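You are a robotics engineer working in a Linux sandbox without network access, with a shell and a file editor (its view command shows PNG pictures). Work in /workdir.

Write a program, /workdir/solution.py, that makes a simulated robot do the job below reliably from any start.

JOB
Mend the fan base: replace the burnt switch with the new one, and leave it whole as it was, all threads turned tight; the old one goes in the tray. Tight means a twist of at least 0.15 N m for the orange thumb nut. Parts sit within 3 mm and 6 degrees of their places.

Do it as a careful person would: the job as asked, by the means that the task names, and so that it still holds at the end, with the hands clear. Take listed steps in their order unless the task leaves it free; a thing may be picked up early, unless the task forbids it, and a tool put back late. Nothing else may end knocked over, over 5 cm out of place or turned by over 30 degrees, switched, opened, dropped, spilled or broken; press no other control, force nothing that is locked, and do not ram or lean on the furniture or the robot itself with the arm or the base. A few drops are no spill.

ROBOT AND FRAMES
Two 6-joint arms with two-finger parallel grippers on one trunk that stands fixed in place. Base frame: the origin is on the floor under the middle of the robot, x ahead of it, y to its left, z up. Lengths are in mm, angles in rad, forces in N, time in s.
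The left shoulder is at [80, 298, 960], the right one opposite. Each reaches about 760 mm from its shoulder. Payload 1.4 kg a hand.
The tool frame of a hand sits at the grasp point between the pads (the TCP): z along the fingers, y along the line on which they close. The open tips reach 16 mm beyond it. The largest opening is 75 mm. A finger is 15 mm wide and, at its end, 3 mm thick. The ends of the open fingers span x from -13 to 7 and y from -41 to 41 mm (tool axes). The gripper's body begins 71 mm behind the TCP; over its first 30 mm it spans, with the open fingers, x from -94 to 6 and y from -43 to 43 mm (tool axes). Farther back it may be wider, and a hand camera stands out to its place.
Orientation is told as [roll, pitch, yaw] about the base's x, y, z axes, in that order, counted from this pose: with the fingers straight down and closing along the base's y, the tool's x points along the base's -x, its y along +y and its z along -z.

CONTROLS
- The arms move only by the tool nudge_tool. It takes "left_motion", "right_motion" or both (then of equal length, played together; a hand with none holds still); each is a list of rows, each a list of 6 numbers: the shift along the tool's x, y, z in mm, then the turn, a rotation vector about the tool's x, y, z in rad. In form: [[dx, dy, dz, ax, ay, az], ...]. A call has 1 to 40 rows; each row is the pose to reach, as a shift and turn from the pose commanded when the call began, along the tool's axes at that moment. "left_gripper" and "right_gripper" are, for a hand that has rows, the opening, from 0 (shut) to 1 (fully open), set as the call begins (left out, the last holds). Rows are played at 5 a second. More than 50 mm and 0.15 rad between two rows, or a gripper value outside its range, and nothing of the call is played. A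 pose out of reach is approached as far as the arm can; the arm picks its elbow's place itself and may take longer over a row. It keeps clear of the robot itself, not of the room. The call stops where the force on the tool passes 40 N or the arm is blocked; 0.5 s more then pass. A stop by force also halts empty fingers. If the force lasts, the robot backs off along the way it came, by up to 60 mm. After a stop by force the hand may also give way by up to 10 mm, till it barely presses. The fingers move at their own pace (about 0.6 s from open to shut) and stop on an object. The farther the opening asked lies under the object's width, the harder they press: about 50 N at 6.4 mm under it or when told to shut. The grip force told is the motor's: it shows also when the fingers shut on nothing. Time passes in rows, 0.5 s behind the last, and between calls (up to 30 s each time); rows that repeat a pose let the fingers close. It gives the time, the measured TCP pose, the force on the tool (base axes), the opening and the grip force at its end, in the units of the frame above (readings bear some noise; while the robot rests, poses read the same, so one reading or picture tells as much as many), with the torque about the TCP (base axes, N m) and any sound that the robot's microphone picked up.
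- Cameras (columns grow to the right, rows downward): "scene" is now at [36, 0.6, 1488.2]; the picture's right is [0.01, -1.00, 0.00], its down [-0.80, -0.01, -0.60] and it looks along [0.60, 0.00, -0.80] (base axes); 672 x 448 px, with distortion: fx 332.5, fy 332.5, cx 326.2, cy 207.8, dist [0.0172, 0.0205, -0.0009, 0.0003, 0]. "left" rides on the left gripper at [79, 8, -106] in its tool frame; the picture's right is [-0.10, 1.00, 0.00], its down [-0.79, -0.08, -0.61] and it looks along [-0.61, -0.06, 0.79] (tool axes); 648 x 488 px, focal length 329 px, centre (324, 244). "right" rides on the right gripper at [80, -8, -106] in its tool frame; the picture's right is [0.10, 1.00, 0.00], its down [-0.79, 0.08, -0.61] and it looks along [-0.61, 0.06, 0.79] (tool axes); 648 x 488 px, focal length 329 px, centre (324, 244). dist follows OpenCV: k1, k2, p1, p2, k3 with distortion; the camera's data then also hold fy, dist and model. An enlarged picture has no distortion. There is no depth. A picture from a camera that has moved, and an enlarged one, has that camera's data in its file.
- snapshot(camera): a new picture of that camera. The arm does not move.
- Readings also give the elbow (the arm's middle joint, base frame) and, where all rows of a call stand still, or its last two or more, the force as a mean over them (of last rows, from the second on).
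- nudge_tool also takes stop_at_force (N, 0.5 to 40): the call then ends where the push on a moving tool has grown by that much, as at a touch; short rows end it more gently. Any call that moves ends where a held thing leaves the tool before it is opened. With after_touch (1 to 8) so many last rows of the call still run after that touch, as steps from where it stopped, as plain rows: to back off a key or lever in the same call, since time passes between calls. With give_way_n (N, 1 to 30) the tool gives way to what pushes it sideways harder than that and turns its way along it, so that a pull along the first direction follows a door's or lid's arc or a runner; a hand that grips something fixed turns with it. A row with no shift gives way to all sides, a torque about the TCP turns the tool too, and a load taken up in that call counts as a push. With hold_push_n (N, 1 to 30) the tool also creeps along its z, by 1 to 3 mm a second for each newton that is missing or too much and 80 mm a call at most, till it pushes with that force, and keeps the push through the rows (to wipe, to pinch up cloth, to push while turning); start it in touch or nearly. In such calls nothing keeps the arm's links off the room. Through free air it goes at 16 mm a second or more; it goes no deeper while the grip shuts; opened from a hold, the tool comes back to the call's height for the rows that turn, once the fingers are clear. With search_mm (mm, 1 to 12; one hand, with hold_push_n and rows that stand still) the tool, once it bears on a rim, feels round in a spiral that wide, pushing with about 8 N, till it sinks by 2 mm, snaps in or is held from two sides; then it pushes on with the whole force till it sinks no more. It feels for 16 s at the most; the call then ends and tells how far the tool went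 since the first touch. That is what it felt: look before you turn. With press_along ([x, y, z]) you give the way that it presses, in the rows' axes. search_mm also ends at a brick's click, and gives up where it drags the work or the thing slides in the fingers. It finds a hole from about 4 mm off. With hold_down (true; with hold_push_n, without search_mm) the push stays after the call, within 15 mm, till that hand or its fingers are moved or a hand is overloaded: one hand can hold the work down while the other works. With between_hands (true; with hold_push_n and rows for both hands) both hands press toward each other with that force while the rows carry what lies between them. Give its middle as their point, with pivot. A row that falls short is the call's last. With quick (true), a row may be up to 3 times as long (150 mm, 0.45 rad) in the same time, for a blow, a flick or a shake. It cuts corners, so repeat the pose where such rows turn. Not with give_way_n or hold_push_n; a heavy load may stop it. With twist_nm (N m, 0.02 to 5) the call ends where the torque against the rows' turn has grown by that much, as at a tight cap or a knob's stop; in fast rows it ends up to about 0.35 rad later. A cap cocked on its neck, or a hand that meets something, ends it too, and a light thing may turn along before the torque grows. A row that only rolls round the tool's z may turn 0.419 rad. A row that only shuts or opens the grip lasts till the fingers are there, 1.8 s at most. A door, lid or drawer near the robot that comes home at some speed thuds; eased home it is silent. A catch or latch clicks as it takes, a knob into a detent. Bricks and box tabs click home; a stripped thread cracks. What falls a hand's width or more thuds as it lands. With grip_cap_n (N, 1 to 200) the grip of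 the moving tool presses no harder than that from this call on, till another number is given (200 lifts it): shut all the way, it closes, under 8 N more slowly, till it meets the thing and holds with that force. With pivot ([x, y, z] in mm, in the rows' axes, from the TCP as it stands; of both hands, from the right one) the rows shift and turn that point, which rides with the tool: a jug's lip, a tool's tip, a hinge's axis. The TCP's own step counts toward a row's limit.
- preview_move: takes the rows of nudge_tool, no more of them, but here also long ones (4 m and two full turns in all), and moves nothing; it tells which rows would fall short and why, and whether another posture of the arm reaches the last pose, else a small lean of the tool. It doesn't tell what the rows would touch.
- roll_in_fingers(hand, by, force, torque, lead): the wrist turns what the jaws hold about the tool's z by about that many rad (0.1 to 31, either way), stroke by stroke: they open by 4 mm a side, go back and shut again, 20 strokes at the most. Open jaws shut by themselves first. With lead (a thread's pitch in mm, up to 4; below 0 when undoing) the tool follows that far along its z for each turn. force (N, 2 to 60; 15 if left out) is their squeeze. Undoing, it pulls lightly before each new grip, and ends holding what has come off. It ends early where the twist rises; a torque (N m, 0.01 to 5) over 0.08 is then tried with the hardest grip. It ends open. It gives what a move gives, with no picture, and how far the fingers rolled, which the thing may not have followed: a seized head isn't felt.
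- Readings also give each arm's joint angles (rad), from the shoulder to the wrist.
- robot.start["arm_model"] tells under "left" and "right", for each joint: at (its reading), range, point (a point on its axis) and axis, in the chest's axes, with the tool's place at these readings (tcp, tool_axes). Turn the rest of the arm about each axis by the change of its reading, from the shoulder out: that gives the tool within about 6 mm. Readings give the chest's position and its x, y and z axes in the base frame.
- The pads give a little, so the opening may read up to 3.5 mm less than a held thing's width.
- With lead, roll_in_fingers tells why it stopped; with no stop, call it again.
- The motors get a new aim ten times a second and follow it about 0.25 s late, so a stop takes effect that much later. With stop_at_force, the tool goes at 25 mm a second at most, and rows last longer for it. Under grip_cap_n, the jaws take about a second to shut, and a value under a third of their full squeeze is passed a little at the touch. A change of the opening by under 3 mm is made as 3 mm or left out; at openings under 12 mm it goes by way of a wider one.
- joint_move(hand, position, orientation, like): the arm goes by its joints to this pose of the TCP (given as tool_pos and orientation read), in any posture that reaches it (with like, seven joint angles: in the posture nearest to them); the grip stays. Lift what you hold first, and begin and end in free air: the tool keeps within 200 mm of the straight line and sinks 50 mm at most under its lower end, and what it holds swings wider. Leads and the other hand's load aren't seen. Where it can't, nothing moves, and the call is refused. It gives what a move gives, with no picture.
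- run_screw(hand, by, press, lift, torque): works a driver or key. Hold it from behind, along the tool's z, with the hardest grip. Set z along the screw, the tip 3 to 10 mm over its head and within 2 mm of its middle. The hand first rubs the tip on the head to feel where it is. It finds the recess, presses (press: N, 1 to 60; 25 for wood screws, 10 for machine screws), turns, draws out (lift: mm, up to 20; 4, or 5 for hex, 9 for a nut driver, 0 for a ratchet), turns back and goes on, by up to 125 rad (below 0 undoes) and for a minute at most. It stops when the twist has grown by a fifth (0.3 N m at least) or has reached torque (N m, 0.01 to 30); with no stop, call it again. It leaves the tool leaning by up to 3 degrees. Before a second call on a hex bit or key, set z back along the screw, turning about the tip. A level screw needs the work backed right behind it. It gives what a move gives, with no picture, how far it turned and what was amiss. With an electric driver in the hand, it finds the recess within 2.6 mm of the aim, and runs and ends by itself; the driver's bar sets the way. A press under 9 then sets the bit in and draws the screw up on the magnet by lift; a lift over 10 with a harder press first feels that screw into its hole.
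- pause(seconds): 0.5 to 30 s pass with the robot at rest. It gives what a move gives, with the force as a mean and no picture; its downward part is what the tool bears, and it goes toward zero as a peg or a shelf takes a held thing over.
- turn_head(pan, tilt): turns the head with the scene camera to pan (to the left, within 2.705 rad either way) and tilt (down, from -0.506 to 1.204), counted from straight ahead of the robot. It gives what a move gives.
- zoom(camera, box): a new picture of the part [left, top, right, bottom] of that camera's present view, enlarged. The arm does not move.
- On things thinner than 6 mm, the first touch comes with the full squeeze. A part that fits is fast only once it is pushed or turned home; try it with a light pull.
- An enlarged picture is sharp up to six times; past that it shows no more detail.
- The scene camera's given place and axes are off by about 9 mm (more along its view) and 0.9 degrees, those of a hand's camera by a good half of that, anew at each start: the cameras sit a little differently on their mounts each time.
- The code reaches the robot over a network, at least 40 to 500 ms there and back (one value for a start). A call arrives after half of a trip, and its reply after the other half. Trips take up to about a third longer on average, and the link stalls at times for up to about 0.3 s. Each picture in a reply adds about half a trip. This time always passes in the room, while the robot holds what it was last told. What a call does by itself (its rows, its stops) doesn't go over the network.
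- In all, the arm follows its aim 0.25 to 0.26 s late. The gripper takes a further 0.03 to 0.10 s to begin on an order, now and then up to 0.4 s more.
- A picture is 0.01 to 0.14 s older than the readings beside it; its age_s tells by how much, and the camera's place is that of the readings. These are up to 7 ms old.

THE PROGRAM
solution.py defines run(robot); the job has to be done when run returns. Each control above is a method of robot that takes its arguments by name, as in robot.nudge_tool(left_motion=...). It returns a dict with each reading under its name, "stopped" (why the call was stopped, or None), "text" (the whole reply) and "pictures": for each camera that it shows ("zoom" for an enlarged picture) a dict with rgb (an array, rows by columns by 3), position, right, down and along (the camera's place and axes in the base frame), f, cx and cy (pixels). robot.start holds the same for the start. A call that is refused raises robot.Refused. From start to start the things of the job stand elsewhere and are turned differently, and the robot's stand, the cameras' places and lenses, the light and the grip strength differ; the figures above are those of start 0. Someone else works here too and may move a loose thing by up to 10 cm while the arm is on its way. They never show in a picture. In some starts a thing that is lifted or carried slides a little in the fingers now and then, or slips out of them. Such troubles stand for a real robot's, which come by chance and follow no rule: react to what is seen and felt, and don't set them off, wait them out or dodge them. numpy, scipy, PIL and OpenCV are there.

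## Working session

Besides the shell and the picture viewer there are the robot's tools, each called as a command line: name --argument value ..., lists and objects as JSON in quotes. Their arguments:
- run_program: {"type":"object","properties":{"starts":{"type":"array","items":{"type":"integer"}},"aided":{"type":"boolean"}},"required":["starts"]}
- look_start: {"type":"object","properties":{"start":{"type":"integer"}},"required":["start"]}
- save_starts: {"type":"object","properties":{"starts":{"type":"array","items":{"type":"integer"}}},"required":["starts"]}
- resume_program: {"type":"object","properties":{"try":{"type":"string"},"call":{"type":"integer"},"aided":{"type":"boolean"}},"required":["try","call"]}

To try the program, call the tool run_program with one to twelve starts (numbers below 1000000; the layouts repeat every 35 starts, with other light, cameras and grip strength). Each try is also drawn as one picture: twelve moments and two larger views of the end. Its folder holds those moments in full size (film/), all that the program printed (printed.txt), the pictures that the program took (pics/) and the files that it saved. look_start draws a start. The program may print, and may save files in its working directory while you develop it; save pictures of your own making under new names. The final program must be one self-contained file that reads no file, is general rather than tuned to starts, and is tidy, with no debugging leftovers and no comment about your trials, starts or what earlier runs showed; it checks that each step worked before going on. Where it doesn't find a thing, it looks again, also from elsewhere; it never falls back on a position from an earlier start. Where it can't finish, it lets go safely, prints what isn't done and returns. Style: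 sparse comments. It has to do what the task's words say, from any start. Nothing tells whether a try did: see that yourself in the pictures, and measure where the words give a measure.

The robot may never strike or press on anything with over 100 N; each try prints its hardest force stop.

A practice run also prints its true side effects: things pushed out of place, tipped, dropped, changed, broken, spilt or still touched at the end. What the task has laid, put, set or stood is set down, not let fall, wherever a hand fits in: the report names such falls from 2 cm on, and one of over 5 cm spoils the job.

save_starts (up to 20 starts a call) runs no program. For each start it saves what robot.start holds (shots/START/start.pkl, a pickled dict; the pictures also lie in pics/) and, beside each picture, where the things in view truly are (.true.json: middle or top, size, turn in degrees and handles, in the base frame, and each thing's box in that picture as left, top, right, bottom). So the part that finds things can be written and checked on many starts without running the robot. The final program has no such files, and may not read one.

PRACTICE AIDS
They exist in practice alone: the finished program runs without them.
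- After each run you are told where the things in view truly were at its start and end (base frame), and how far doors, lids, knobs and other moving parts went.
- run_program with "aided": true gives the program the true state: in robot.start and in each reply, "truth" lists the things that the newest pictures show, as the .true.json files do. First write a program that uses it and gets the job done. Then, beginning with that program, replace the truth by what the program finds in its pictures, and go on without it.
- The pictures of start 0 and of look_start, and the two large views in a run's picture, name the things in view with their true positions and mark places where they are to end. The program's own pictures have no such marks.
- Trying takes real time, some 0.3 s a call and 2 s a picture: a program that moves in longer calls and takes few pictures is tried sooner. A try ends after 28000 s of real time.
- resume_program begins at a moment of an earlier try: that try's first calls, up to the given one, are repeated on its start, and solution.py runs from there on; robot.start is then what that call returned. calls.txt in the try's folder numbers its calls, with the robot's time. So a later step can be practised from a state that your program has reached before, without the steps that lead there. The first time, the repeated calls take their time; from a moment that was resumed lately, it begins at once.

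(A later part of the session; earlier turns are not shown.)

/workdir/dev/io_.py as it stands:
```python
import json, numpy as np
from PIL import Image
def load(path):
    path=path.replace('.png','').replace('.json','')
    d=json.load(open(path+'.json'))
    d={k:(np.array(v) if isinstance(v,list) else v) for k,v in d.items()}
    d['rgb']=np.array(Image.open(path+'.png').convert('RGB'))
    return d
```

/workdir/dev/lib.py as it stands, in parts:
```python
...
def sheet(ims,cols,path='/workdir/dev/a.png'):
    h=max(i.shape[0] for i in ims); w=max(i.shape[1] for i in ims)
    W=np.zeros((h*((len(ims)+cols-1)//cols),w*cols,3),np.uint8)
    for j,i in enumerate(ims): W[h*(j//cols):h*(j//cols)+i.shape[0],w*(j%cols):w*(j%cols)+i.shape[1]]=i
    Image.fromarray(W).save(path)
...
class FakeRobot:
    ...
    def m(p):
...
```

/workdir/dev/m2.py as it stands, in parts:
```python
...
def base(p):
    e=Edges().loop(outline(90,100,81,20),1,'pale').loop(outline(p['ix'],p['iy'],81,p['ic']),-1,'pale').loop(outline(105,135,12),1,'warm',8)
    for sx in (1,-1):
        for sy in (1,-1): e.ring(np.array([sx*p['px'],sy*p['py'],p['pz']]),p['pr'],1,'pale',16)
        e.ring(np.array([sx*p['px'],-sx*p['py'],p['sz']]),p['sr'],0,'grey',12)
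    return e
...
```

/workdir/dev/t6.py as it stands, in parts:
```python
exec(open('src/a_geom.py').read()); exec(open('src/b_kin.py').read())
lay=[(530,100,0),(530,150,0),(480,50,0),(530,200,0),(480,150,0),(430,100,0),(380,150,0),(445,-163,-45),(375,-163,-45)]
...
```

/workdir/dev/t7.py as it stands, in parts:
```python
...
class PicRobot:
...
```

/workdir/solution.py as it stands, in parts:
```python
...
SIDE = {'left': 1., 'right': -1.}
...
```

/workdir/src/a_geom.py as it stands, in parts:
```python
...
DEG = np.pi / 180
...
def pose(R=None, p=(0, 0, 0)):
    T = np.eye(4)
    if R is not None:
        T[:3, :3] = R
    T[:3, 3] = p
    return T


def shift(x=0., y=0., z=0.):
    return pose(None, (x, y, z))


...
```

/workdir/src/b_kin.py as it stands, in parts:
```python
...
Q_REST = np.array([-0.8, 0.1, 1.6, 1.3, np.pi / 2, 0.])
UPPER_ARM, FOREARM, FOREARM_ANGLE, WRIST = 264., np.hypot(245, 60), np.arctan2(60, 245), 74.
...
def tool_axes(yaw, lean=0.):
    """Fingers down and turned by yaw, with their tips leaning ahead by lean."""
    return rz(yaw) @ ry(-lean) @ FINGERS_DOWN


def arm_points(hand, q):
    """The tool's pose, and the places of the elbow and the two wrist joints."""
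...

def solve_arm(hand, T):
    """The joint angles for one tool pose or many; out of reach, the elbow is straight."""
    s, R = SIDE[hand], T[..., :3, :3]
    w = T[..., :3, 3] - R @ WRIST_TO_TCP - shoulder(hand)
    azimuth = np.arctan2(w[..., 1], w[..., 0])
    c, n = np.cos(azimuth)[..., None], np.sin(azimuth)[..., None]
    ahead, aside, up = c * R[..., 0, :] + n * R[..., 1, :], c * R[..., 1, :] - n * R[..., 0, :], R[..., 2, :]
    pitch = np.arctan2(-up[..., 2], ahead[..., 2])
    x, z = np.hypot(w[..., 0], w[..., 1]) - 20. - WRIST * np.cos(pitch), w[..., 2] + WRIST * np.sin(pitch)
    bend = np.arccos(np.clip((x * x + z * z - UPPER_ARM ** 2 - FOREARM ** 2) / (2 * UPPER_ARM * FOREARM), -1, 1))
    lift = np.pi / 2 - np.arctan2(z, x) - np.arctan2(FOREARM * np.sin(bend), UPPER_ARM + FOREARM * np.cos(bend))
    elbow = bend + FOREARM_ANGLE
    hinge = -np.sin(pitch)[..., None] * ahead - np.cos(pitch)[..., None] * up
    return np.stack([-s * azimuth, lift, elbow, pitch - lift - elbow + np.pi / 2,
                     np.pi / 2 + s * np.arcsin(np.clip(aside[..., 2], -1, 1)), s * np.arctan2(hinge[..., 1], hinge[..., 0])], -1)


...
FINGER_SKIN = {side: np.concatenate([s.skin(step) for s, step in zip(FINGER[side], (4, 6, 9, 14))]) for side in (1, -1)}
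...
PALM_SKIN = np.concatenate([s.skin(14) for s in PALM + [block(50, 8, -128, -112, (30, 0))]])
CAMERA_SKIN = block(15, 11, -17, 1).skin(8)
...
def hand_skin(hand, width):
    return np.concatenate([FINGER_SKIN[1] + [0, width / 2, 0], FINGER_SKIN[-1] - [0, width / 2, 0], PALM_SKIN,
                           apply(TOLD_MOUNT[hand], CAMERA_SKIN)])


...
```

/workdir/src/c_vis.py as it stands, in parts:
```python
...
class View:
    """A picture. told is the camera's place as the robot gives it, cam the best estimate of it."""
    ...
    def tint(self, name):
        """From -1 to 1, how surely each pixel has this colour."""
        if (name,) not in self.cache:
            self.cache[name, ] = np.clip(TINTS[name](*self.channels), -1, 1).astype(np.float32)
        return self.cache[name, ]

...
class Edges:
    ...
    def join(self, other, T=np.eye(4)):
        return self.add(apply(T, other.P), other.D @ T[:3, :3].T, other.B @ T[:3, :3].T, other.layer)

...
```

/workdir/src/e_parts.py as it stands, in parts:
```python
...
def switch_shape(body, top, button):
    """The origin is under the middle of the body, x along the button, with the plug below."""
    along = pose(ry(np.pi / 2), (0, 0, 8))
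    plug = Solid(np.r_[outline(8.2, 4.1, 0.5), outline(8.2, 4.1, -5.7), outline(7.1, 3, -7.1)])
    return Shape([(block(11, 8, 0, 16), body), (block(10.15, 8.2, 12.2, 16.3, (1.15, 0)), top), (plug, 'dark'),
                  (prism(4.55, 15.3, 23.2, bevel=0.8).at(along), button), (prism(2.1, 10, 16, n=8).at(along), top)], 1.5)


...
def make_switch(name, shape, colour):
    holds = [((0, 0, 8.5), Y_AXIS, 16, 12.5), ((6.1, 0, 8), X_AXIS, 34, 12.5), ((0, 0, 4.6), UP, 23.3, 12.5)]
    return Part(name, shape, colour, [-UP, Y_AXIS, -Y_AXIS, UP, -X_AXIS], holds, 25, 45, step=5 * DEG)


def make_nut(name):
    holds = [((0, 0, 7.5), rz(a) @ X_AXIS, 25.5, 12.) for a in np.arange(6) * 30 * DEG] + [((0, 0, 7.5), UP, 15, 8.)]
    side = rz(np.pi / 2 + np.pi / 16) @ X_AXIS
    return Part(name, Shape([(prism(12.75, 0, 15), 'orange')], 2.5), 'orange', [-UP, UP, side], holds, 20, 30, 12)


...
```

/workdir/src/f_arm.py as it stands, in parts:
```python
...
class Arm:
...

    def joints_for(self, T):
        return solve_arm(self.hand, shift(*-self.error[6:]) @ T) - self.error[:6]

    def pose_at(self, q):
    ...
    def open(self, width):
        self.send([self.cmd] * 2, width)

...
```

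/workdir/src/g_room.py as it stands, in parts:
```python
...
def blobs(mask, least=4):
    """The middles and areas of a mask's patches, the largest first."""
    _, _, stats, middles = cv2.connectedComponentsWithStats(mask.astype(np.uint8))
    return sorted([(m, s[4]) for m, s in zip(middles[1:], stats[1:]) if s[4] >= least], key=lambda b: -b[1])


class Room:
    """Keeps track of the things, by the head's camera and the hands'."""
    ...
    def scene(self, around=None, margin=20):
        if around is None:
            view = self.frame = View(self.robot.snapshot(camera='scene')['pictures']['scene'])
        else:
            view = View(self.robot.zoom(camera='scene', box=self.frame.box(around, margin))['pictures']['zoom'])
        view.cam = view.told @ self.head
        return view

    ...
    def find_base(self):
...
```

```bash
cd /workdir; cat src/g_room.py; cat dev/t7.py dev/devlog.py dev/main.py dev/mk.sh
```

```text
# ---------------------------------------------------------------- what is where

CELL = 4.
MAP_X, MAP_Y = np.arange(60, 860, CELL), np.arange(-820, 820, CELL)


def cells(P):
    """The map's cells under some points."""
    i, j = np.round((P[..., 0] - MAP_X[0]) / CELL).astype(int), np.round((P[..., 1] - MAP_Y[0]) / CELL).astype(int)
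    return np.clip(i, 0, len(MAP_X) - 1), np.clip(j, 0, len(MAP_Y) - 1)


def footprint(solids):
    mask = np.zeros((len(MAP_X), len(MAP_Y)), np.uint8)
    for s in solids:
        cv2.fillConvexPoly(mask, cv2.convexHull(np.column_stack(cells(s.corners)[::-1]).astype(np.int32)), 1)
    return mask > 0


def blobs(mask, least=4):
    """The middles and areas of a mask's patches, the largest first."""
    _, _, stats, middles = cv2.connectedComponentsWithStats(mask.astype(np.uint8))
    return sorted([(m, s[4]) for m, s in zip(middles[1:], stats[1:]) if s[4] >= least], key=lambda b: -b[1])


class Room:
    """Keeps track of the things, by the head's camera and the hands'."""

    def __init__(self, robot):
        self.robot = robot
        self.arms = [Arm(robot, hand) for hand in SIDE]
        self.head = np.eye(4)
        self.frame = None
        self.table = 0.
        self.bare = self.top = np.zeros((len(MAP_X), len(MAP_Y)), bool)
        self.base, self.tray = Thing('fan base', housing_shape()), Thing('tray', tray_shape())
        self.leaflet = Thing('leaflet', leaflet_shape())
        self.clutter = []
        self.nuts = [make_nut('near thumb nut'), make_nut('far thumb nut')]
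        self.cover, self.battery, self.carrier, self.stack = make_cover(), make_battery(), make_carrier(), make_stack()
        self.core = [self.stack]
        self.burnt = make_switch('burnt switch', switch_shape('dark', 'dark', 'dark'), 'dark')
        self.new = make_switch('new switch', switch_shape('blue', 'grey', 'red'), 'blue')
        self.new.seated, self.new.lost = False, True

    @property
    def parts(self):
        return self.nuts + [self.cover] + self.core + [self.burnt, self.new]

    def standing(self, but=()):
        """The things whose places are known and that no hand holds."""
        loose = [p for p in self.parts if p.arm is None and not p.lost]
        return [t for t in [self.base, self.tray, self.leaflet] + self.clutter + loose if t not in but]

    def solids(self, but=()):
        return [s for thing in self.standing(but) for s in thing.solids]

    def blockers(self, thing=None):
        """What may hide a thing."""
        held = [s for p in self.parts if p.arm and p is not thing for s in placed(p.shape.solids, p.arm.pose @ p.in_hand)]
        return self.solids([thing]) + held

    def robot_solids(self):
        return TRUNK[:1] + TRUNK[2:] + [s for arm in self.arms for s in arm_solids(arm.hand, arm.pose)]

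    def support(self, eye, ray, height, solids):
        """The first point on a ray that is no higher than height over the table or anything on it."""
        reach = min([s.entry(eye, ray[None], height)[0] for s in solids] + [(self.table + height - eye[2]) / min(ray[2], -1e-3)])
        return eye + reach * ray

    # ------------------------------------------------------------ the head's camera

    def scene(self, around=None, margin=20):
        if around is None:
            view = self.frame = View(self.robot.snapshot(camera='scene')['pictures']['scene'])
        else:
            view = View(self.robot.zoom(camera='scene', box=self.frame.box(around, margin))['pictures']['zoom'])
        view.cam = view.told @ self.head
        return view

    def face(self, point):
        eye = self.frame.cam[:3, 3]
        down = np.arctan2(eye[2] - point[2], np.hypot(*point[:2]) - np.hypot(*eye[:2]))
        self.robot.turn_head(pan=float(np.arctan2(point[1], point[0])), tilt=float(np.clip(down - 0.1, 0.5, 1.1)))
        return self.scene()

    def set_base(self, T):
        self.base.pose, self.table = T, T[2, 3]
        for nut, (x, y) in zip(self.nuts, STUDS):
            nut.home = T @ shift(x, y, 80)
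        self.cover.home = T @ shift(z=80)
        self.battery.home = self.carrier.home = self.stack.home = T @ shift(z=63)
        self.burnt.home = self.new.home = T @ SOCKET
        for part in self.parts:
            if part.seated:
                part.pose = part.home

    def base_in(self, view, sigmas):
        """The base's fit in a picture of the head's camera, which may be off by the sigmas."""
        T, back = inv(view.cam) @ self.base.pose, inv(view.cam)
        spread = spread_about(inv(T), sigmas) + np.diag(np.square([2, 2, 2, 1e-3, 1e-3, sigmas[3]]))
        return track(view, self.base.shape, T, spread, placed(self.blockers(self.base) + self.robot_solids(), back))

    def spot_base(self, view):
        """Looks for the base by its two thumb nuts."""
        best = (60, None)
        orange = [uv for uv, _ in blobs(view.tint('orange') > 0, 12)[:6]]
        across = np.subtract(STUDS[1], STUDS[0])
        for first, second in itertools.permutations(orange, 2):
            eye = view.cam[:3, 3]
            a, b = view.on_plane([first, second], eye[2] - 1) - eye
            depth = np.linalg.norm(across) / np.linalg.norm(b - a)
            yaw = np.arctan2(*(b - a)[1::-1]) - np.arctan2(across[1], across[0])
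            T = pose(rz(yaw), eye + depth * (a + b) / 2 - 88 * UP)
            if 400 < depth < 900 and T[:2, 0] @ T[:2, 3] > 0:
                self.set_base(T)
                fit = self.base_in(view, [3, 3, 12, .012, .012, .012])
                if fit.share > 0.45 and fit.count > best[0]:
                    best = (fit.count, levelled(view.cam @ fit.T))
        if best[1] is not None:
            self.set_base(best[1])
        return best[1] is not None

    def find_base(self):
        for pan in (None, 0., 0.6, -0.6, 1.2, -1.2):
            if pan is not None:
                self.robot.turn_head(pan=pan, tilt=0.9)
            if not self.spot_base(self.scene()) or not self.spot_base(self.face(self.base.pose[:3, 3])):
                continue
            view = self.scene(apply(self.base.pose, self.base.shape.corners))
            fit = self.base_in(view, [4, 4, 8, .012, .012, .012])
            if fit.share > 0.45:
                view.cam = pose(swing((view.cam @ fit.T)[:3, 2], UP) @ view.cam[:3, :3], view.cam[:3, 3])
                self.head = inv(view.told) @ view.cam
                self.set_base(levelled(view.cam @ fit.T))
                return
        raise Trouble('the fan base is not to be seen')

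    def search_table(self, view, thing, tries, blur):
        """Finds a thing that stands upright near one of the poses, by its marks."""
        back, others = inv(view.cam), placed(self.solids([thing]) + self.robot_solids(), inv(view.cam))
        scores = score_poses(view, thing.shape.marks.thinned(60), back @ tries, blur)
        best = (0.5, None)
        for _ in range(4):
            T = tries[scores.argmax()]
            fit = track(view, thing.shape, back @ T, np.diag(np.square([5, 5, 1.5, .004, .004, .04])), others)
            if fit.count > 20 and fit.share > best[0]:
                best = (fit.share, levelled(view.cam @ fit.T))
            scores[np.linalg.norm(tries[:, :2, 3] - T[:2, 3], axis=1) < 15] = 0
        trace('search', thing, *best)  # DEV
        if best[1] is not None:
            thing.pose = best[1]
        return best[1] is not None

    def find_tray(self, view):
        for uv, _ in blobs(view.tint('red') > 0, 100)[:3]:
            at = view.on_plane(uv, self.table + 15) - 15 * UP
            tries = shift(*at) @ grid_moves(span(48, 4), span(48, 4), turns=np.arange(0, np.pi, 5 * DEG))
            if np.linalg.norm(at[:2]) < 900 and self.search_table(view, self.tray, tries, 1.5):
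                return True
        return False

    def find_leaflet(self, view):
        tries = self.base.pose @ grid_moves(np.arange(180, 420, 7), span(240, 7), turns=span(0.45, 0.03))
        if not self.search_table(view, self.leaflet, tries, 1.5):
            self.leaflet.pose = None
            self.clutter.append(Thing('unseen leaflet', Shape([(block(60, 350, 0, 265, (230, 0)), None)], 9), self.base.pose))

    def map_table(self, view):
        """Marks where the bare table is seen, and takes other patches on it for low obstacles."""
        P = np.dstack(np.meshgrid(MAP_X, MAP_Y, [self.table], indexing='ij')).reshape(len(MAP_X), -1, 3)
        uv = view.pixel(P).astype(np.float32)
        hidden = view.mask(self.solids([self.new]) + self.robot_solids(), 2).astype(np.uint8)
        seen = view.inside(uv) & (cv2.remap(hidden, uv, None, cv2.INTER_NEAREST) == 0)
        r, g, b = (cv2.remap(np.ascontiguousarray(c), uv, None, cv2.INTER_LINEAR) for c in view.channels)
        around = seen & (np.linalg.norm(P - self.base.pose[:3, 3], axis=2) < 260)
        warm, green, light = (x - np.median(x[around]) for x in (ratio(r, b), ratio(g, r), np.log(g + 5)))
        bare = seen & (np.abs(warm) < 0.07) & (np.abs(green) < 0.05) & (np.abs(light) < 0.65)
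        patches, n = ndimage.label(ndimage.binary_opening(bare, iterations=2))
        bare = np.isin(patches, [k for k in range(1, n + 1) if (around & (patches == k)).sum() > 50])
        self.top = footprint([Solid(np.r_[P[bare], P[bare] + UP], np.eye(4))])
        holes, n = ndimage.label(ndimage.binary_fill_holes(bare) & ~bare)
        self.bare = bare | np.isin(holes, [k for k in range(1, n + 1) if (holes == k).sum() * CELL ** 2 < 2200])
        wood = ndimage.binary_opening(seen & (warm > 0.14) & (light > -0.8) & (green < 0) & ndimage.binary_dilation(self.top, iterations=2))
        patches, n = ndimage.label(wood)
        for k in range(1, n + 1):
            if 400 < (patches == k).sum() * CELL ** 2 < 12000:
                low = P[patches == k]
                high = view.on_plane(view.pixel(low), self.table + 6)
                corners = cv2.boxPoints(cv2.minAreaRect(high[:, :2].astype(np.float32)))
                solid = Solid([(x, y, self.table + z) for x, y in corners for z in (0, 11.5)])
                self.clutter.append(Thing('block', Shape([(solid, None)], 9), np.eye(4)))

    def survey(self):
        self.find_base()
        view = self.scene()
        self.find_leaflet(view)
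        self.find_tray(view)
        self.map_table(view)

    # ------------------------------------------------------------ loose parts

    def hints(self, view, part):
        """Points where a part may lie, by patches of its colour that nothing known accounts for."""
        others = self.solids([part])
        alike = [s for t in self.standing([part]) for s, c in zip(t.solids, t.shape.colours) if c == part.colour or t is self.leaflet]
        robot = self.robot_solids() if not view.hand else TRUNK[:1] + placed(view.hand, view.cam)
        mask = (view.tint(part.colour) > 0) & ~view.mask(alike + robot, 1 if part.colour != 'dark' else 3)
        uv = np.dstack(np.meshgrid(np.arange(view.w), np.arange(view.h)))
        mask &= (self.top | footprint(others))[cells(view.on_plane(uv, self.table + 10))] | view.mask(self.base.solids)
        if part.colour == 'dark':
            mask = ndimage.binary_opening(mask, iterations=1 if part.small else 2)
        found = []
        for middle, area in blobs(mask)[:40]:
            at = self.support(view.cam[:3, 3], view.cam[:3, :3] @ view.rays(middle), 8 if part.small else 15, others)
            size = area * (apply(inv(view.cam), at)[2] / view.f / part.shape.radius) ** 2
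            if 0.08 < size < 6:
                away = 0 if part.pose is None else np.linalg.norm((at - part.middle)[:2])
                found.append((abs(np.log(size / 1.3)) + away / 100, at))
        return [at for _, at in sorted(found, key=lambda pair: pair[0])]

    def recognise(self, view, part, at):
        """The pose of a part that lies about at a point, whichever way up; None if it is not there."""
        back = inv(view.cam)
        others = placed(self.solids([part]) + ([] if view.hand else self.robot_solids()), back)
        tries = []
        for rest in part.rests:
            alike = part.twins if abs(rest[2, 2]) > 0.99 else 1
            for yaw in np.arange(0, 2 * np.pi / alike - 1e-3, (15 if part.small else 10) * DEG):
                R = rz(yaw) @ rest[:3, :3]
                tries.append(back @ pose(R, at - R @ part.shape.middle))
        ray = unit(apply(back, at))
        best = (0, None, 0, 0)
        for T in likely_poses(view, part.shape, tries, others):
            frame = inv(T) @ pose(swing(UP, ray), apply(T, part.shape.middle))
            spread = spread_about(frame, [1.5, 1.5, 5, .15, .15, .12] if part.small else [5, 5, 20, .12, .12, .08])
            fit = track(view, part.shape, T, spread, others)
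            like = likeness(view, part.shape, fit.T, others)
            score = like + 0.7 * fit.share
            if fit.count > 20 and like > (0.25 if part.colour == 'dark' else 0.45) and fit.share > 0.3 and score > best[0]:
                best = (score, view.cam @ fit.T, like, fit.share)
        trace('recognise', part, view, *best)  # DEV
        if best[1] is None or part.pose is None:
            return best[1]
        return part.nearest_twin(best[1], part.pose)

    def lying(self, part, T, within=10 * DEG, slack=9.):
        """The pose at rest on the table that is close to T, if there is one."""
        middle = apply(T, part.shape.middle)
        for rest in part.rests:
            own = -rest[2, :3]
            if part.twins > 2 and abs(own[2]) < 0.5:
                own = -unit(T[2, :3] * [1, 1, 1e-6])
            down, height = T[:3, :3] @ own, apply(rest, part.shape.middle)[2]
            if -down[2] > np.cos(within) and abs(middle[2] - self.table - height) < slack:
                R = swing(down, -UP) @ T[:3, :3]
                return pose(R, np.r_[middle[:2], self.table + height] - R @ part.shape.middle)
        return None
exec(open('/workdir/dev/lib.py').read())
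import time
def trace(kind,*a):
    if kind=='search': print('  search',a[0].name,round(a[1],2),end=';')
    if kind=='recognise': print('  rec',a[0].name,np.round(a[2],2),np.round(a[4:],2),end=';')
class PicRobot:
    def __init__(s,start,pic): s.start,s.pic=start,pic
    def turn_head(s,**k): pass
    def snapshot(s,camera): return {'pictures':{camera:s.pic}}
    def zoom(s,camera,box):
        v=View(s.pic); k=v.w/(box[2]-box[0])
        M=np.array([[k,0,-k*box[0]+(k-1)/2],[0,k,-k*box[1]+(k-1)/2]])
        p=dict(s.pic,rgb=cv2.warpAffine(v.rgb,M,(v.w,v.h),flags=cv2.INTER_CUBIC),f=v.f*k,cx=(v.c[0]+.5-box[0])*k,cy=(v.c[1]+.5-box[1])*k,dist=None)
        return {'pictures':{'zoom':p}}
ims=[]
for d in sorted(glob.glob('runs/013_start*')):
    k=int(d.split('start')[1]); tr={t['name']:t for t in json.load(open(d+'/truth.json'))}
    t0=time.time(); R=Room(PicRobot(pickle.load(open(f'shots/{k}/start.pkl','rb')),load(sorted(glob.glob(d+'/pics/*_scene.png'))[-1]))); t1=time.time()
    for A in R.arms: A.reading=pose(tool_axes(SIDE[A.hand]*45*DEG),[240,SIDE[A.hand]*480,1050])
    R.survey(); v=R.scene(); t2=time.time()
    c=tr['black base cover']; F=pose(rz((c['yaw']+90)*DEG),c['centre'][:2]+[740]); E=F@inv(R.base.pose)
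    for at in R.hints(v,R.new)[:3]:
        T=R.recognise(R.scene([at],30),R.new,at)
        if T is not None: R.new.pose=T; R.new.lost=False; break
    print('\n',k,'base',untwist(inv(F)@R.base.pose),[(t.name,(apply(E,t.middle)-tr[t.name]['centre']).round(0)) for t in (R.tray,R.leaflet,R.new) if t.pose is not None and t.name in tr],[apply(E,t.middle).round(0) for t in R.clutter],tr.get('switch block',{}).get('centre'),np.round([t1-t0,t2-t1,time.time()-t2],1))
    im=v.rgb.copy(); P=np.dstack(np.meshgrid(MAP_X,MAP_Y,[R.table],indexing='ij')).reshape(len(MAP_X),-1,3)
    edge=R.bare&~ndimage.binary_erosion(R.bare); draw(v,P[edge],inv(v.cam),1,(0,255,0),im,8)
    for t in [R.tray,R.leaflet,R.new]+R.clutter:
        if t.pose is not None: draw(v,t.shape.corners,inv(v.cam)@t.pose,1,(255,0,255),im,10 if t is R.new else 30)
    ims.append(im[20:380,60:610])
sheet([cv2.resize(i,None,fx=.85,fy=.85,interpolation=cv2.INTER_AREA) for i in ims],4)


import pickle, time
np.set_printoptions(precision=2,suppress=True,linewidth=220)
LOGF=open('log.txt','w')
FDEV=[np.eye(4)]
def log(*a):
    print(*a,file=LOGF,flush=True)
def rel(T):
    D=inv(FDEV[0])@T
    return D[:3,3]
def trace(kind,arm,*a):
    if kind=='send':
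        r=arm.reply
        extra={k:v for k,v in r.items() if not k.startswith(('left_','right_','chest','head','truth','text','pictures')) and k!='t' and v is not None and 'joints allow' not in k}
        log(f"  {r['t']:.1f} {arm.hand[0]} n{a[0]} g{a[1]}",'at',rel(arm.pose).round(1),'lag',(arm.reading[:3,3]-arm.cmd[:3,3]).round(1),np.degrees(rotvec(arm.reading[:3,:3]@arm.cmd[:3,:3].T)).round(1),'F',arm.force.round(1),'M',arm.torque,'w',arm.width,r[arm.hand+'_finger_force'],a[2] or '',extra or '')
    elif kind=='sight':
        view,fit,exp=a
        d=inv(view.cam@fit.T)@view.cam@exp
        tool=arm.true_of(view.reading); new=view.cam@exp@inv(fit.T)@inv(arm.mount)
        log('  sight',arm.hand[0],round(fit.share,2),fit.count,'change',(new[:3,3]-tool[:3,3]).round(1),np.degrees(rotvec(new[:3,:3]@tool[:3,:3].T)).round(2),'at',rel(new).round(1))
def truth(robot,name,cam='scene'):
    r=robot.snapshot(camera=cam)
    log('   truth',[(t['name'],t.get('centre'),t['size'],t['yaw'],t.get('tilt'),t.get('foot_top_z')) for t in r.get('truth',[]) if name in t['name']])
    return r

def save_state(name,obj):
    import copy
    pickle.dump(obj,open(name+'.pkl','wb'))
def arm_state(A):
    return {k:v for k,v in A.__dict__.items() if k not in('robot','reply')}
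BASE_EDGES=Edges().loop(outline(90,100,80,20),1,'pale').loop(outline(86.8,96.8,80,18.4),-1,'pale').loop(outline(105,135,12),1,'warm',8)
BLOCK=[block(86,96,20,79,cut=18),block(18.5,56,80,121),post(13,80,95,(-56,68)),post(13,80,95,(56,-68))]
def run(robot):
    F=pose(None,[530,100,740]); FDEV[0]=F
    A=Arm(robot,'left')
    A.mount,sh=find_mount(View(robot.start['pictures']['left']),'left',75); log(A.mount[:3,3],sh)
    look=lambda:A.sight(A.picture(),BASE_EDGES,F,BLOCK)
    A.follow([pose(tool_axes(0),[430,220,930])],rest=2,step=30); look()
    A.follow([pose(tool_axes(-60*DEG),[480,330,900])],rest=2,step=30,grip=34); look()
    skin=hand_skin('left',34)
    for yaw,lean in ((-60,0),(-60,40),(-60,50),(-60,58),(-60,0),(-90,-30),(-90,-40),(-90,-48)):
        R=tool_axes(yaw*DEG,lean*DEG); P=skin@R.T; low=-P[:,2].min()
        T=pose(R,[490,350 if lean>=0 else 400,740+low])
        log('lean',lean,'low',round(low,1),skin[P[:,2].argmin()],'spare',A.spare(T))
        if A.follow([shift(z=70)@A.pose,shift(z=70)@T,shift(z=14)@T],rest=2,step=25): continue
        look()
        A.follow([shift(z=10)@T],rest=1); f0=A.force[2]
        for z in np.arange(7,-32,-3):
            A.send([shift(z=-3)@A.cmd]*2)
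            if A.force[2]-f0>6: break
        Q=apply(A.pose,skin)
        log('touch',lean,'model low',Q[:,2].min()-740,'tips',Q[:20,2].min()-740,'lean now',np.degrees(np.arcsin(-A.pose[2,0])),A.force,A.torque)
        robot.snapshot(camera='scene'); look()
        Q=apply(A.pose,skin); log('after look',Q[:,2].min()-740)
    A.follow([shift(z=70)@A.pose])
cd /workdir; cat src/*.py dev/devlog.py dev/main.py > solution.py
```

```bash
cd /workdir; cat dev/lib.py; cat dev/mont.py; ls runs runs/013_start0 runs/013_start0/pics shots | head -100
```

```text
import sys,glob,json,pickle; sys.path.insert(0,'/workdir/dev')
for _f in sorted(glob.glob('/workdir/src/*.py')): exec(compile(open(_f).read(),_f,'exec'))
from io_ import load
from PIL import Image
np.set_printoptions(precision=2,suppress=True,linewidth=200)
def trace(*a,**k): pass
def log(*a): print(*a)
def draw(view,e,T,sc=2,col=(255,0,255),img=None,r=14):
    if img is None: img=cv2.resize(view.rgb,None,fx=sc,fy=sc,interpolation=cv2.INTER_CUBIC)
    if e is None: return img
    uv=view.project(apply(T,e.P if hasattr(e,'P') else e))
    for u in uv:
        if np.abs(u).max()<1e4: cv2.circle(img,tuple(int(x) for x in np.round(((u+0.5)*sc-0.5)*16)),r,col,-1,cv2.LINE_AA,4)
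    return img
def sheet(ims,cols,path='/workdir/dev/a.png'):
    h=max(i.shape[0] for i in ims); w=max(i.shape[1] for i in ims)
    W=np.zeros((h*((len(ims)+cols-1)//cols),w*cols,3),np.uint8)
    for j,i in enumerate(ims): W[h*(j//cols):h*(j//cols)+i.shape[0],w*(j%cols):w*(j%cols)+i.shape[1]]=i
    Image.fromarray(W).save(path)
def ortho(view,T,z,box,sc=5):
    """plane z of the model frame; picture: up = +x, left = +y"""
    x0,x1,y0,y1=box
    ys=y1-(np.arange(int((y1-y0)*sc))+.5)/sc; xs=x1-(np.arange(int((x1-x0)*sc))+.5)/sc
    Y,X=np.meshgrid(ys,xs); uv=view.project(apply(T,np.dstack([X,Y,0*X+z]))).astype(np.float32)
    im=cv2.remap(view.rgb,uv[...,0],uv[...,1],cv2.INTER_CUBIC)
    st=10
    for x in range(int(np.ceil(x0/st))*st,int(x1)+1,st):
        for y in range(int(np.ceil(y0/st))*st,int(y1)+1,st):
            cv2.circle(im,(int((y1-y)*sc),int((x1-x)*sc)),2 if (x or y) else 4,(0,255,255),-1)
    return im
def ba(views,Ts,model,par,free,reaches,group=None,fix=False,prior=0.02,verbose=True):
    """model(par)->Edges, blockers ; Ts model->camera; views of one group share a pose change"""
    Ts=[T.copy() for T in Ts]; par=dict(par); model=frozen(model)
    grp=list(range(len(views))) if group is None else group
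    n=max(grp)+1; nf=len(free)
    for reach in reaches:
        e,B=model(par)
        K=[v.shows(apply(T,e.P),placed(B,T)) for v,T in zip(views,Ts)]
        M=[match_edges(v,e.only(k),T,reach*min(max(1,v.f/329/1.5),3)) if k.sum() else None for v,T,k in zip(views,Ts,K)]
        for it in range(3):
            e=model(par)[0]; es=[model({**par,k:par[k]+1e-3})[0] for k in free]
            H=np.zeros((6*n+nf,)*2); g=np.zeros(6*n+nf); allr=[]
            for i,(v,T,k,m) in enumerate(zip(views,Ts,K,M)):
                if m is None: allr.append([0]); continue
                q,nn,w=m
                f=lambda P,TT:((v.project(apply(TT,P[k]))-q)*nn).sum(1)
                r=f(e.P,T); J=[]
                for j in range(6):
                    x=np.zeros(6); x[j]=1e-3 if j<3 else 1e-5
                    J.append((f(e.P,T@twist(x))-r)/x[j])
                for e2 in es: J.append((f(e2.P,T)-r)/1e-3 if len(e2.P)==len(e.P) else 0*r)
                J=np.array(J).T
                ww=w/(1+(r/max(0.4,reach/4)/max(1,v.f/329/2))**2)**2
                idx=np.r_[6*grp[i]:6*grp[i]+6,6*n:6*n+nf]
                H[np.ix_(idx,idx)]+=J.T@(J*ww[:,None]); g[idx]+=J.T@(ww*r); allr.append(r[w>0])
            H+=np.diag(np.r_[np.tile([1e9 if fix else 1e-2]*3+[1e13 if fix else 100]*3,n),[prior]*nf])
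            x=-np.linalg.solve(H,g)
            Ts=[T@twist(x[6*grp[i]:6*grp[i]+6]) for i,T in enumerate(Ts)]
            for k,dx in zip(free,x[6*n:]): par[k]+=dx
    if verbose:
        sd=np.sqrt(np.diag(np.linalg.inv(H))[6*n:])*0.4
        print('med res',np.array([np.median(np.abs(r)) for r in allr]))
        print(', '.join(f'{k}={par[k]:.2f}({s:.2f})' for k,s in zip(free,sd)))
    return Ts,par
class FakeRobot:
    def __init__(s,start): s.start=start
def arm_from(path,hand='left'):
    A=Arm(FakeRobot(pickle.load(open('/workdir/shots/4/start.pkl','rb'))),hand); A.__dict__.update(pickle.load(open(path,'rb'))); return A
def handview(A,path,width):
    v=View(load(path)); v.reading=v.told@inv(TOLD_MOUNT[A.hand]); v.cam=A.true_of(v.reading)@A.mount
    v.hand=placed(hand_solids(width),inv(A.mount)); return v

def frozen(model):
    ns=[]
    def m(p):
        old=Edges.line; i=[0]
        def line(self,a,b,high=(0,0,0),layer='grey',n=8):
            if i[0]>=len(ns): ns.append(n)
            i[0]+=1
            return old(self,a,b,high,layer,ns[i[0]-1])
        Edges.line=line
        try: return model(p)
        finally: Edges.line=old
    return m

def fitshape(V,Ts,make,P,free,reaches,prior=0.05):
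    Ts=list(Ts); P=dict(P); n=len(V)
    for reach in reaches:
        S=make(P); Es=[]
        # numerical: signed shift of each edge point along model via plane offsets
        for it in range(1):
            H=np.zeros((6*n+len(free),)*2); g=np.zeros(len(H)); Ss=[make({**P,k:P[k]+1e-3}) for k in free]; meds=[]
            for i,(v,T) in enumerate(zip(V,Ts)):
                e=S.edges(inv(T)[:3,3]).seen(v,T); q,nn,w=match_edges(v,e,T,reach)
                f=lambda X,TT:((v.project(apply(TT,X))-q)*nn).sum(1)
                r=f(e.P,T); J=[]
                for j in range(6):
                    x=np.zeros(6); x[j]=1e-3 if j<3 else 1e-5; J.append((f(e.P,T@twist(x))-r)/x[j])
                for S2 in Ss:
                    X=np.r_[S2.rows[:,:3],S2.marks.P]; d=np.linalg.norm(e.P[:,None]-X[None],axis=2); k=d.argmin(1)
                    J.append(np.where(d.min(1)<3e-3,(f(X[k],T)-r)/1e-3,0))
                J=np.array(J).T; ww=w/(1+(r/max(.6,reach/3))**2)**2
                idx=np.r_[6*i:6*i+6,6*n:len(H)]
                H[np.ix_(idx,idx)]+=J.T@(J*ww[:,None]); g[idx]+=J.T@(ww*r); meds.append(np.median(np.abs(r[w>0])))
            H+=np.diag(np.r_[np.tile([.01]*3+[100]*3,n),[prior*100]*len(free)])
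            x=-np.linalg.solve(H,g); Ts=[T@twist(x[6*i:6*i+6]) for i,T in enumerate(Ts)]
            for k,dx in zip(free,x[6*n:]): P[k]+=dx
    print(np.array(meds)); print(', '.join(f'{k}={P[k]:.2f}' for k in P))
    return Ts,P
import sys
from PIL import Image, ImageDraw
# mont.py out cols scale files...
out,cols,sc=sys.argv[1],int(sys.argv[2]),float(sys.argv[3]); fs=sys.argv[4:]
ims=[Image.open(f).convert('RGB') for f in fs]
w=int(max(i.width for i in ims)*sc); h=int(max(i.height for i in ims)*sc)
W=Image.new('RGB',(w*cols,h*((len(ims)+cols-1)//cols)))
for j,im in enumerate(ims):
    im=im.resize((int(im.width*sc),int(im.height*sc)),Image.LANCZOS)
    ImageDraw.Draw(im).text((3,3),fs[j].split('/')[-1],fill=(255,255,0))
    W.paste(im,(w*(j%cols),h*(j//cols)))
W.save(out)
runs:
003_start0
004_start4
005_start4
006_start4
007_start1
007_start17
007_start4
007_start5
008_start4
009_start4
010_start4
011_start4
012_start4
013_start0
013_start10
013_start11
013_start15
013_start16
013_start17
013_start18
013_start21
013_start26
013_start3
013_start5
013_start7
014_start0
014_start1
014_start10
014_start4
015_start10

runs/013_start0:
calls.txt
film
film.png
log.txt
pics
printed.txt
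solution.py
truth.json

runs/013_start0/pics:
000_left.json
000_left.png
000_right.json
000_right.png
000_scene.json
000_scene.png
003_scene.json
003_scene.png

shots:
0
1
10
11
12
13
14
15
16
17
18
19
2
20
21
22
23
24
25
26
27
28
29
3
30
31
32
33
34
4
5
6
7
8
9
```

View /workdir/start0/pics/000_scene.png

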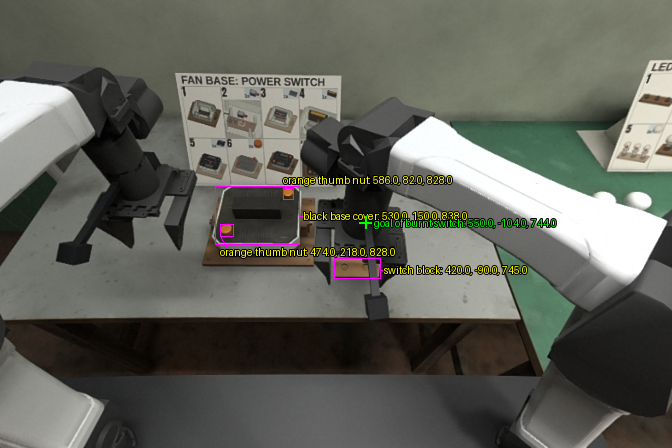

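```bash
cd /workdir; cat > dev/t8.py <<'E'
exec(open('/workdir/dev/lib.py').read())
ims=[]
for d in sorted(glob.glob('runs/013_start*')):
    v=View(load(sorted(glob.glob(d+'/pics/*_scene.png'))[-1]))
    b=blobs(v.tint('orange')>0,12)
    print(d,[(m.round(0).tolist(),int(a)) for m,a in b[:8]])
    im=v.rgb.copy(); im[v.tint('orange')>0]=(0,255,255); ims.append(im[20:380,60:610])
sheet([cv2.resize(i,None,fx=.85,fy=.85,interpolation=cv2.INTER_AREA) for i in ims],4)
E
python3 dev/t8.py
```

```text
runs/013_start0 [([226.0, 229.0], 115), ([288.0, 193.0], 92), ([318.0, 115.0], 22), ([258.0, 143.0], 13)]
runs/013_start10 [([238.0, 199.0], 69), ([285.0, 164.0], 57)]
runs/013_start11 [([246.0, 218.0], 147), ([322.0, 192.0], 126), ([324.0, 106.0], 32), ([391.0, 84.0], 31)]
runs/013_start15 [([271.0, 204.0], 96), ([331.0, 170.0], 88), ([403.0, 82.0], 36), ([336.0, 100.0], 22)]
runs/013_start16 [([182.0, 206.0], 134), ([238.0, 154.0], 113), ([221.0, 44.0], 52), ([165.0, 88.0], 31)]
runs/013_start17 [([263.0, 212.0], 96), ([321.0, 175.0], 92), ([364.0, 80.0], 29), ([304.0, 108.0], 16)]
runs/013_start18 [([272.0, 228.0], 54), ([317.0, 194.0], 52)]
runs/013_start21 [([258.0, 204.0], 69), ([315.0, 183.0], 59)]
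runs/013_start26 [([267.0, 190.0], 102), ([339.0, 171.0], 97), ([431.0, 94.0], 41), ([358.0, 102.0], 19)]
runs/013_start3 [([259.0, 210.0], 106), ([328.0, 185.0], 96), ([358.0, 110.0], 26), ([296.0, 117.0], 17)]
runs/013_start5 [([358.0, 192.0], 104), ([285.0, 202.0], 100), ([431.0, 118.0], 42), ([358.0, 130.0], 17)]
runs/013_start7 [([226.0, 229.0], 153), ([293.0, 189.0], 124), ([349.0, 80.0], 47), ([291.0, 121.0], 29)]
```

View /workdir/dev/a.png

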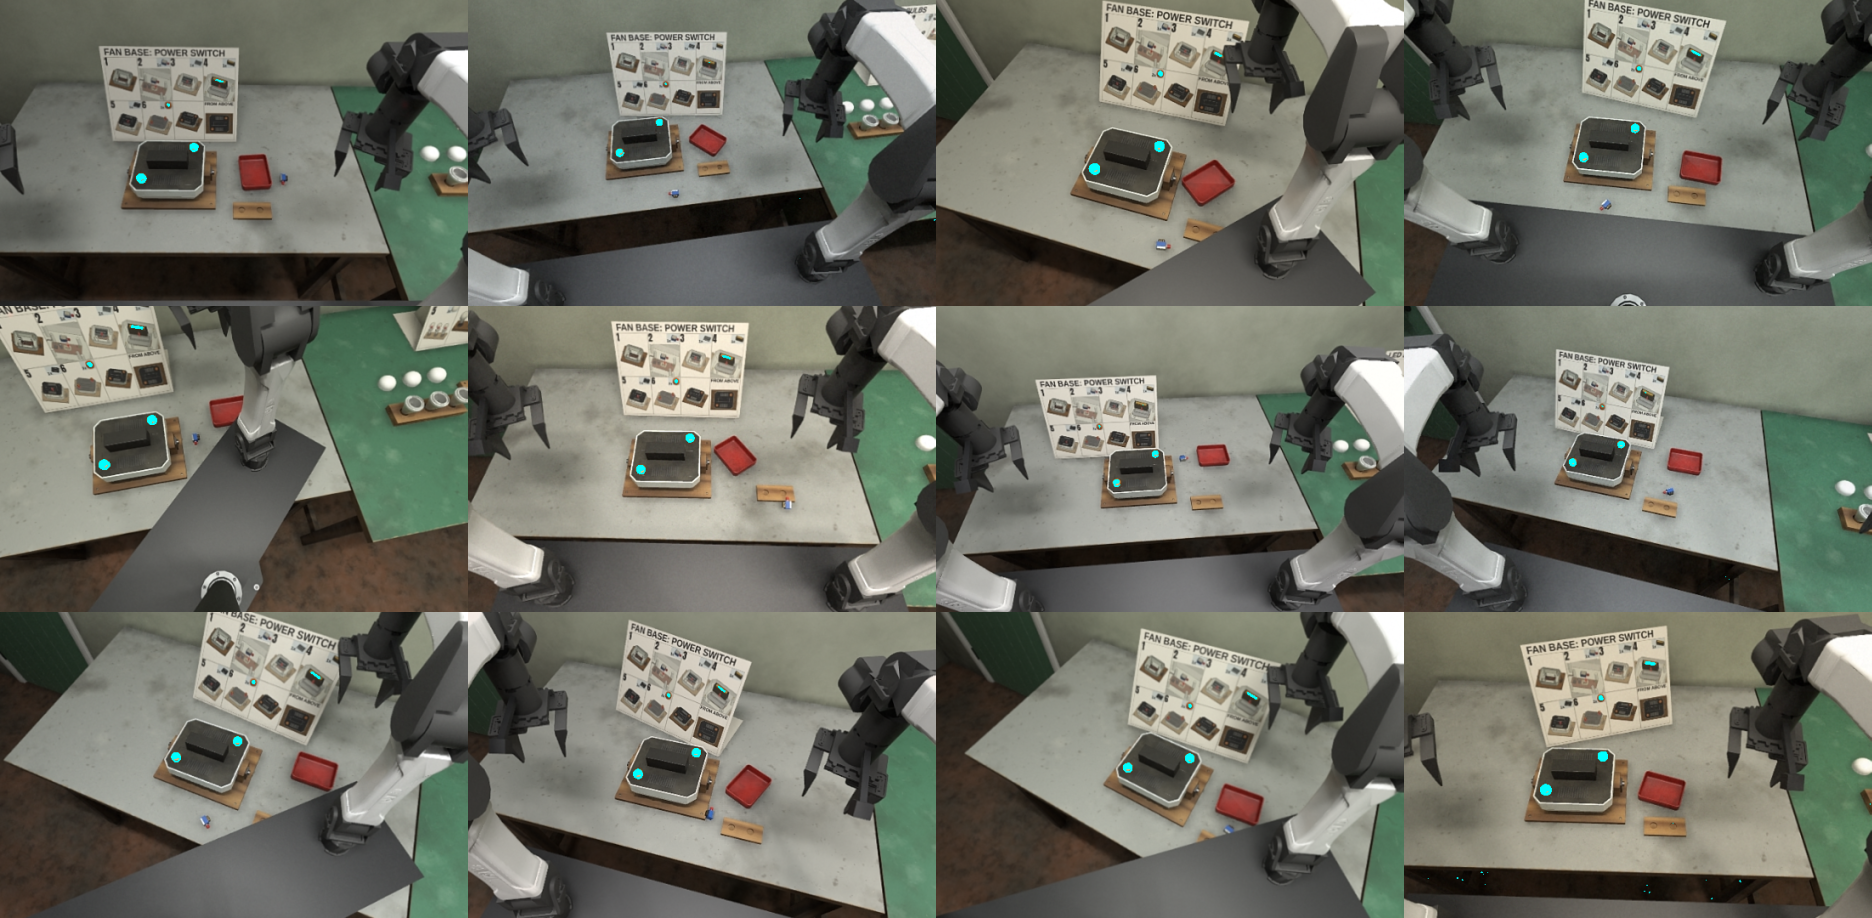

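```bash
cd /workdir; cat > dev/t8.py <<'E'
exec(open('/workdir/dev/t7.py').read().split('ims=[]')[0])
old=Room.base_in
def bi(s,view,sig):
    f=old(s,view,sig); print('   base_in',round(f.share,2),f.count,s.base.pose[:3,3]); return f
Room.base_in=bi
for d in sorted(glob.glob('runs/013_start*')):
    k=int(d.split('start')[1])
    R=Room(PicRobot(pickle.load(open(f'shots/{k}/start.pkl','rb')),load(sorted(glob.glob(d+'/pics/*_scene.png'))[-1])))
    for A in R.arms: A.reading=pose(tool_axes(SIDE[A.hand]*45*DEG),[240,SIDE[A.hand]*480,1050])
    v=R.scene(); print(k,v.cam[:3,3],v.f)
    if k in(10,18,21):
      try: R.find_base()
      except Trouble as e: print(e)
E
python3 dev/t8.py | uniq | head -60
```

```text
0 [  36.     0.5 1488.2] 332.5
10 [  28.    -9.7 1480.1] 273.0
   base_in 0.75 321 [524.43 111.44 754.13]
   base_in 0.41 177 [522.61 111.67 753.68]
   base_in 0.75 321 [524.43 111.44 754.13]
   base_in 0.41 177 [522.61 111.67 753.68]
   base_in 0.75 321 [524.43 111.44 754.13]
   base_in 0.41 177 [522.61 111.67 753.68]
   base_in 0.75 321 [524.43 111.44 754.13]
   base_in 0.41 177 [522.61 111.67 753.68]
   base_in 0.75 321 [524.43 111.44 754.13]
   base_in 0.41 177 [522.61 111.67 753.68]
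   base_in 0.75 321 [524.43 111.44 754.13]
   base_in 0.41 177 [522.61 111.67 753.68]
the fan base is not to be seen
11 [  22.6  -37.2 1483.6] 353.7
15 [  20.6    7.2 1473.2] 299.8
16 [ -11.9  -50.  1468.2] 301.9
17 [  25.9    1.4 1477.4] 303.1
18 [  32.1   -5.7 1484. ] 269.1
   base_in 0.77 326 [478.55  51.62 730.99]
   base_in 0.48 205 [478.64  51.14 727.23]
21 [  32.8   17.5 1486.6] 293.0
   base_in 0.74 319 [526.51 240.89 741.01]
   base_in 0.48 204 [527.74 241.27 737.44]
26 [  18.9  -26.4 1475.7] 317.2
3 [  30.1   18.9 1484. ] 334.8
5 [  24.6  -20.  1478.9] 322.3
7 [  32.     3.3 1483.6] 347.0
```

```bash
cd /workdir; python3 - <<'E'
import re
def sub(path,a,b,n=1):
    s=open(path).read(); assert s.count(a)>=1,(path,a); open(path,'w').write(s.replace(a,b) if n==0 else s.replace(a,b,n))
sub('src/b_kin.py','''def solve_arm(hand, T):
    """The joint angles for one tool pose or many; out of reach, the elbow is straight."""''','''def solve_arm(hand, T, least_bend=0.):
    """The joint angles for one tool pose or many; out of reach, the elbow has its least bend."""''')
sub('src/b_kin.py','''(2 * UPPER_ARM * FOREARM), -1, 1))
''','''(2 * UPPER_ARM * FOREARM), -1, np.cos(least_bend)))
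''')
sub('src/f_arm.py','''    def joints_for(self, T):
        return solve_arm(self.hand, shift(*-self.error[6:]) @ T) - self.error[:6]
''','''    def joints_for(self, T, least_bend=0.):
        return solve_arm(self.hand, shift(*-self.error[6:]) @ T, least_bend) - self.error[:6]
''')
sub('src/g_room.py','CELL = 4.','CELL = 2.')
E
cat > dev/t8.py <<'E'
exec(open('/workdir/dev/lib.py').read())
for h in SIDE:
    T,j=arm_points(h,Q_REST); print(T[:3,3],T[:3,2],T[:3,0],j)
    print(solve_arm(h,pose(tool_axes(SIDE[h]*45*DEG),[240,SIDE[h]*480,1050])))
s=hand_skin('left',30); print(len(s),(s[:,2]>-12).sum(),len(PALM_SKIN),len(CAMERA_SKIN),len(FINGER_SKIN[1]))
import time
for f in (lambda:make_switch('a',switch_shape('blue','grey','red'),'blue'),lambda:make_nut('n'),make_cover,make_stack,make_battery,make_carrier):
    t=time.time(); p=f(); print(p.name,len(p.skin),len(p.grips),p.usable.sum(),np.degrees(p.slack),round(time.time()-t,2),[''.join('#' if u else '.' for u in r) for r in p.usable.reshape(-1,p.ring)[::2][:3]])
for k in range(35):
    st=pickle.load(open(f'shots/{k}/start.pkl','rb')); print(k,st['left_tool_pos'],st['right_tool_pos'],end=' | ' if k%3<2 else '\n')
E
python3 dev/t8.py; head -20 runs/015_start10/calls.txt | cut -c1-200
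```

```text
[ 260.23  506.17 1006.51] [ 0.1   0.1  -0.99] [-0.69 -0.71 -0.14] [[  92.3   333.25 1222.68]
 [ 266.95  513.09 1250.61]
 [ 274.23  520.58 1177.35]]
[-0.79  0.14  1.4   1.61  1.57 -0.  ]
[ 260.23 -506.17 1006.51] [ 0.1  -0.1  -0.99] [-0.69  0.71 -0.14] [[  92.3  -333.25 1222.68]
 [ 266.95 -513.09 1250.61]
 [ 274.23 -520.58 1177.35]]
[-0.79  0.14  1.4   1.61  1.57  0.  ]
2196 502 586 96 757
a 504 432 432 [ 6.18 24.36 24.36 24.56 19.82] 0.44 ['########################################################################', '########################################################################', '########################################################################']
n 244 504 504 [32.48 32.48  6.19] 0.18 ['####################################', '####################################', '####################################']
cover 1730 72 30 [40.88] 0.04 ['#####.....................##########']
battery with carrier 702 72 36 [30.46] 0.07 ['#######..................###########']
battery 342 144 144 [13.63 35.87 35.87  7.64  7.64] 0.07 ['####################################', '####################################']
carrier 360 72 10 [43.57] 0.04 ['###...............................##']
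0 [326.6, 266.5, 1016.2] [268.6, -58.6, 1016.0] | 1 [294.6, 266.8, 1016.2] [400.1, -301.4, 884.6] | 2 [279.1, 183.8, 1015.8] [269.8, -42.5, 1016.5]
3 [315.0, 241.8, 1015.8] [270.8, -33.4, 1015.7] | 4 [278.7, 183.8, 1016.4] [399.7, -298.9, 884.8] | 5 [309.3, 301.7, 1015.3] [311.6, -242.7, 1016.1]
6 [286.0, 172.4, 1016.4] [396.7, -301.2, 884.9] | 7 [311.5, 245.9, 1015.9] [270.1, -39.0, 1016.7] | 8 [285.3, 176.3, 1016.2] [269.4, -40.4, 1016.9]
9 [311.1, 288.3, 1016.0] [400.5, -299.1, 884.9] | 10 [294.4, 157.7, 1016.2] [262.2, -81.3, 1016.1] | 11 [309.2, 301.7, 1015.7] [303.1, -253.2, 1016.2]
12 [263.9, 296.7, 1015.6] [400.4, -302.0, 884.6] | 13 [300.0, 260.5, 1015.7] [272.1, -32.8, 1016.0] | 14 [276.7, 187.0, 1016.1] [267.4, -61.7, 1016.1]
15 [297.4, 155.9, 1016.1] [267.5, -53.5, 1016.6] | 16 [309.6, 301.8, 1015.5] [291.8, -303.2, 1015.9] | 17 [289.8, 170.8, 1016.0] [268.6, -50.1, 1017.0]
18 [301.2, 144.6, 1016.6] [301.2, -144.5, 1016.4] | 19 [309.2, 298.1, 1015.2] [284.9, -275.8, 1015.7] | 20 [287.0, 170.6, 1016.0] [265.8, -68.2, 1016.1]
21 [280.4, 278.5, 1015.8] [400.3, -300.0, 884.5] | 22 [294.2, 162.4, 1016.1] [270.2, -39.4, 1016.5] | 23 [309.0, 301.3, 1016.0] [295.1, -263.1, 1016.0]
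24 [275.2, 283.6, 1015.7] [399.7, -299.1, 884.5] | 25 [297.0, 263.5, 1016.1] [400.1, -302.4, 884.3] | 26 [308.9, 300.8, 1014.9] [306.9, -336.2, 1016.0]
27 [283.7, 279.0, 1015.9] [400.3, -301.5, 884.4] | 28 [319.6, 301.8, 1016.4] [399.9, -300.2, 884.4] | 29 [277.3, 189.1, 1015.8] [277.6, -430.7, 1014.1]
30 [295.1, 162.5, 1015.8] [259.6, -89.4, 1016.0] | 31 [332.3, 291.6, 1016.3] [284.2, -27.7, 1015.0] | 32 [317.5, 320.1, 1016.1] [400.2, -302.3, 884.5]
33 [275.7, 189.7, 1015.6] [270.3, -35.9, 1016.3] | 34 [282.7, 276.6, 1015.6] [400.0, -300.5, 884.5] | 1 2.4 s nudge_tool
2 2.5 s snapshot
3 6.0 s nudge_tool
4 6.0 s snapshot
5 9.6 s nudge_tool
6 9.6 s snapshot
7 10.7 s nudge_tool
8 11.7 s nudge_tool
9 12.9 s nudge_tool
10 13.9 s nudge_tool
11 14.9 s nudge_tool
12 15.9 s nudge_tool
13 16.9 s nudge_tool
14 17.0 s snapshot
15 17.1 s snapshot
16 21.0 s nudge_tool
17 21.1 s snapshot
18 22.2 s nudge_tool
19 23.2 s nudge_tool
20 24.2 s nudge_tool
```

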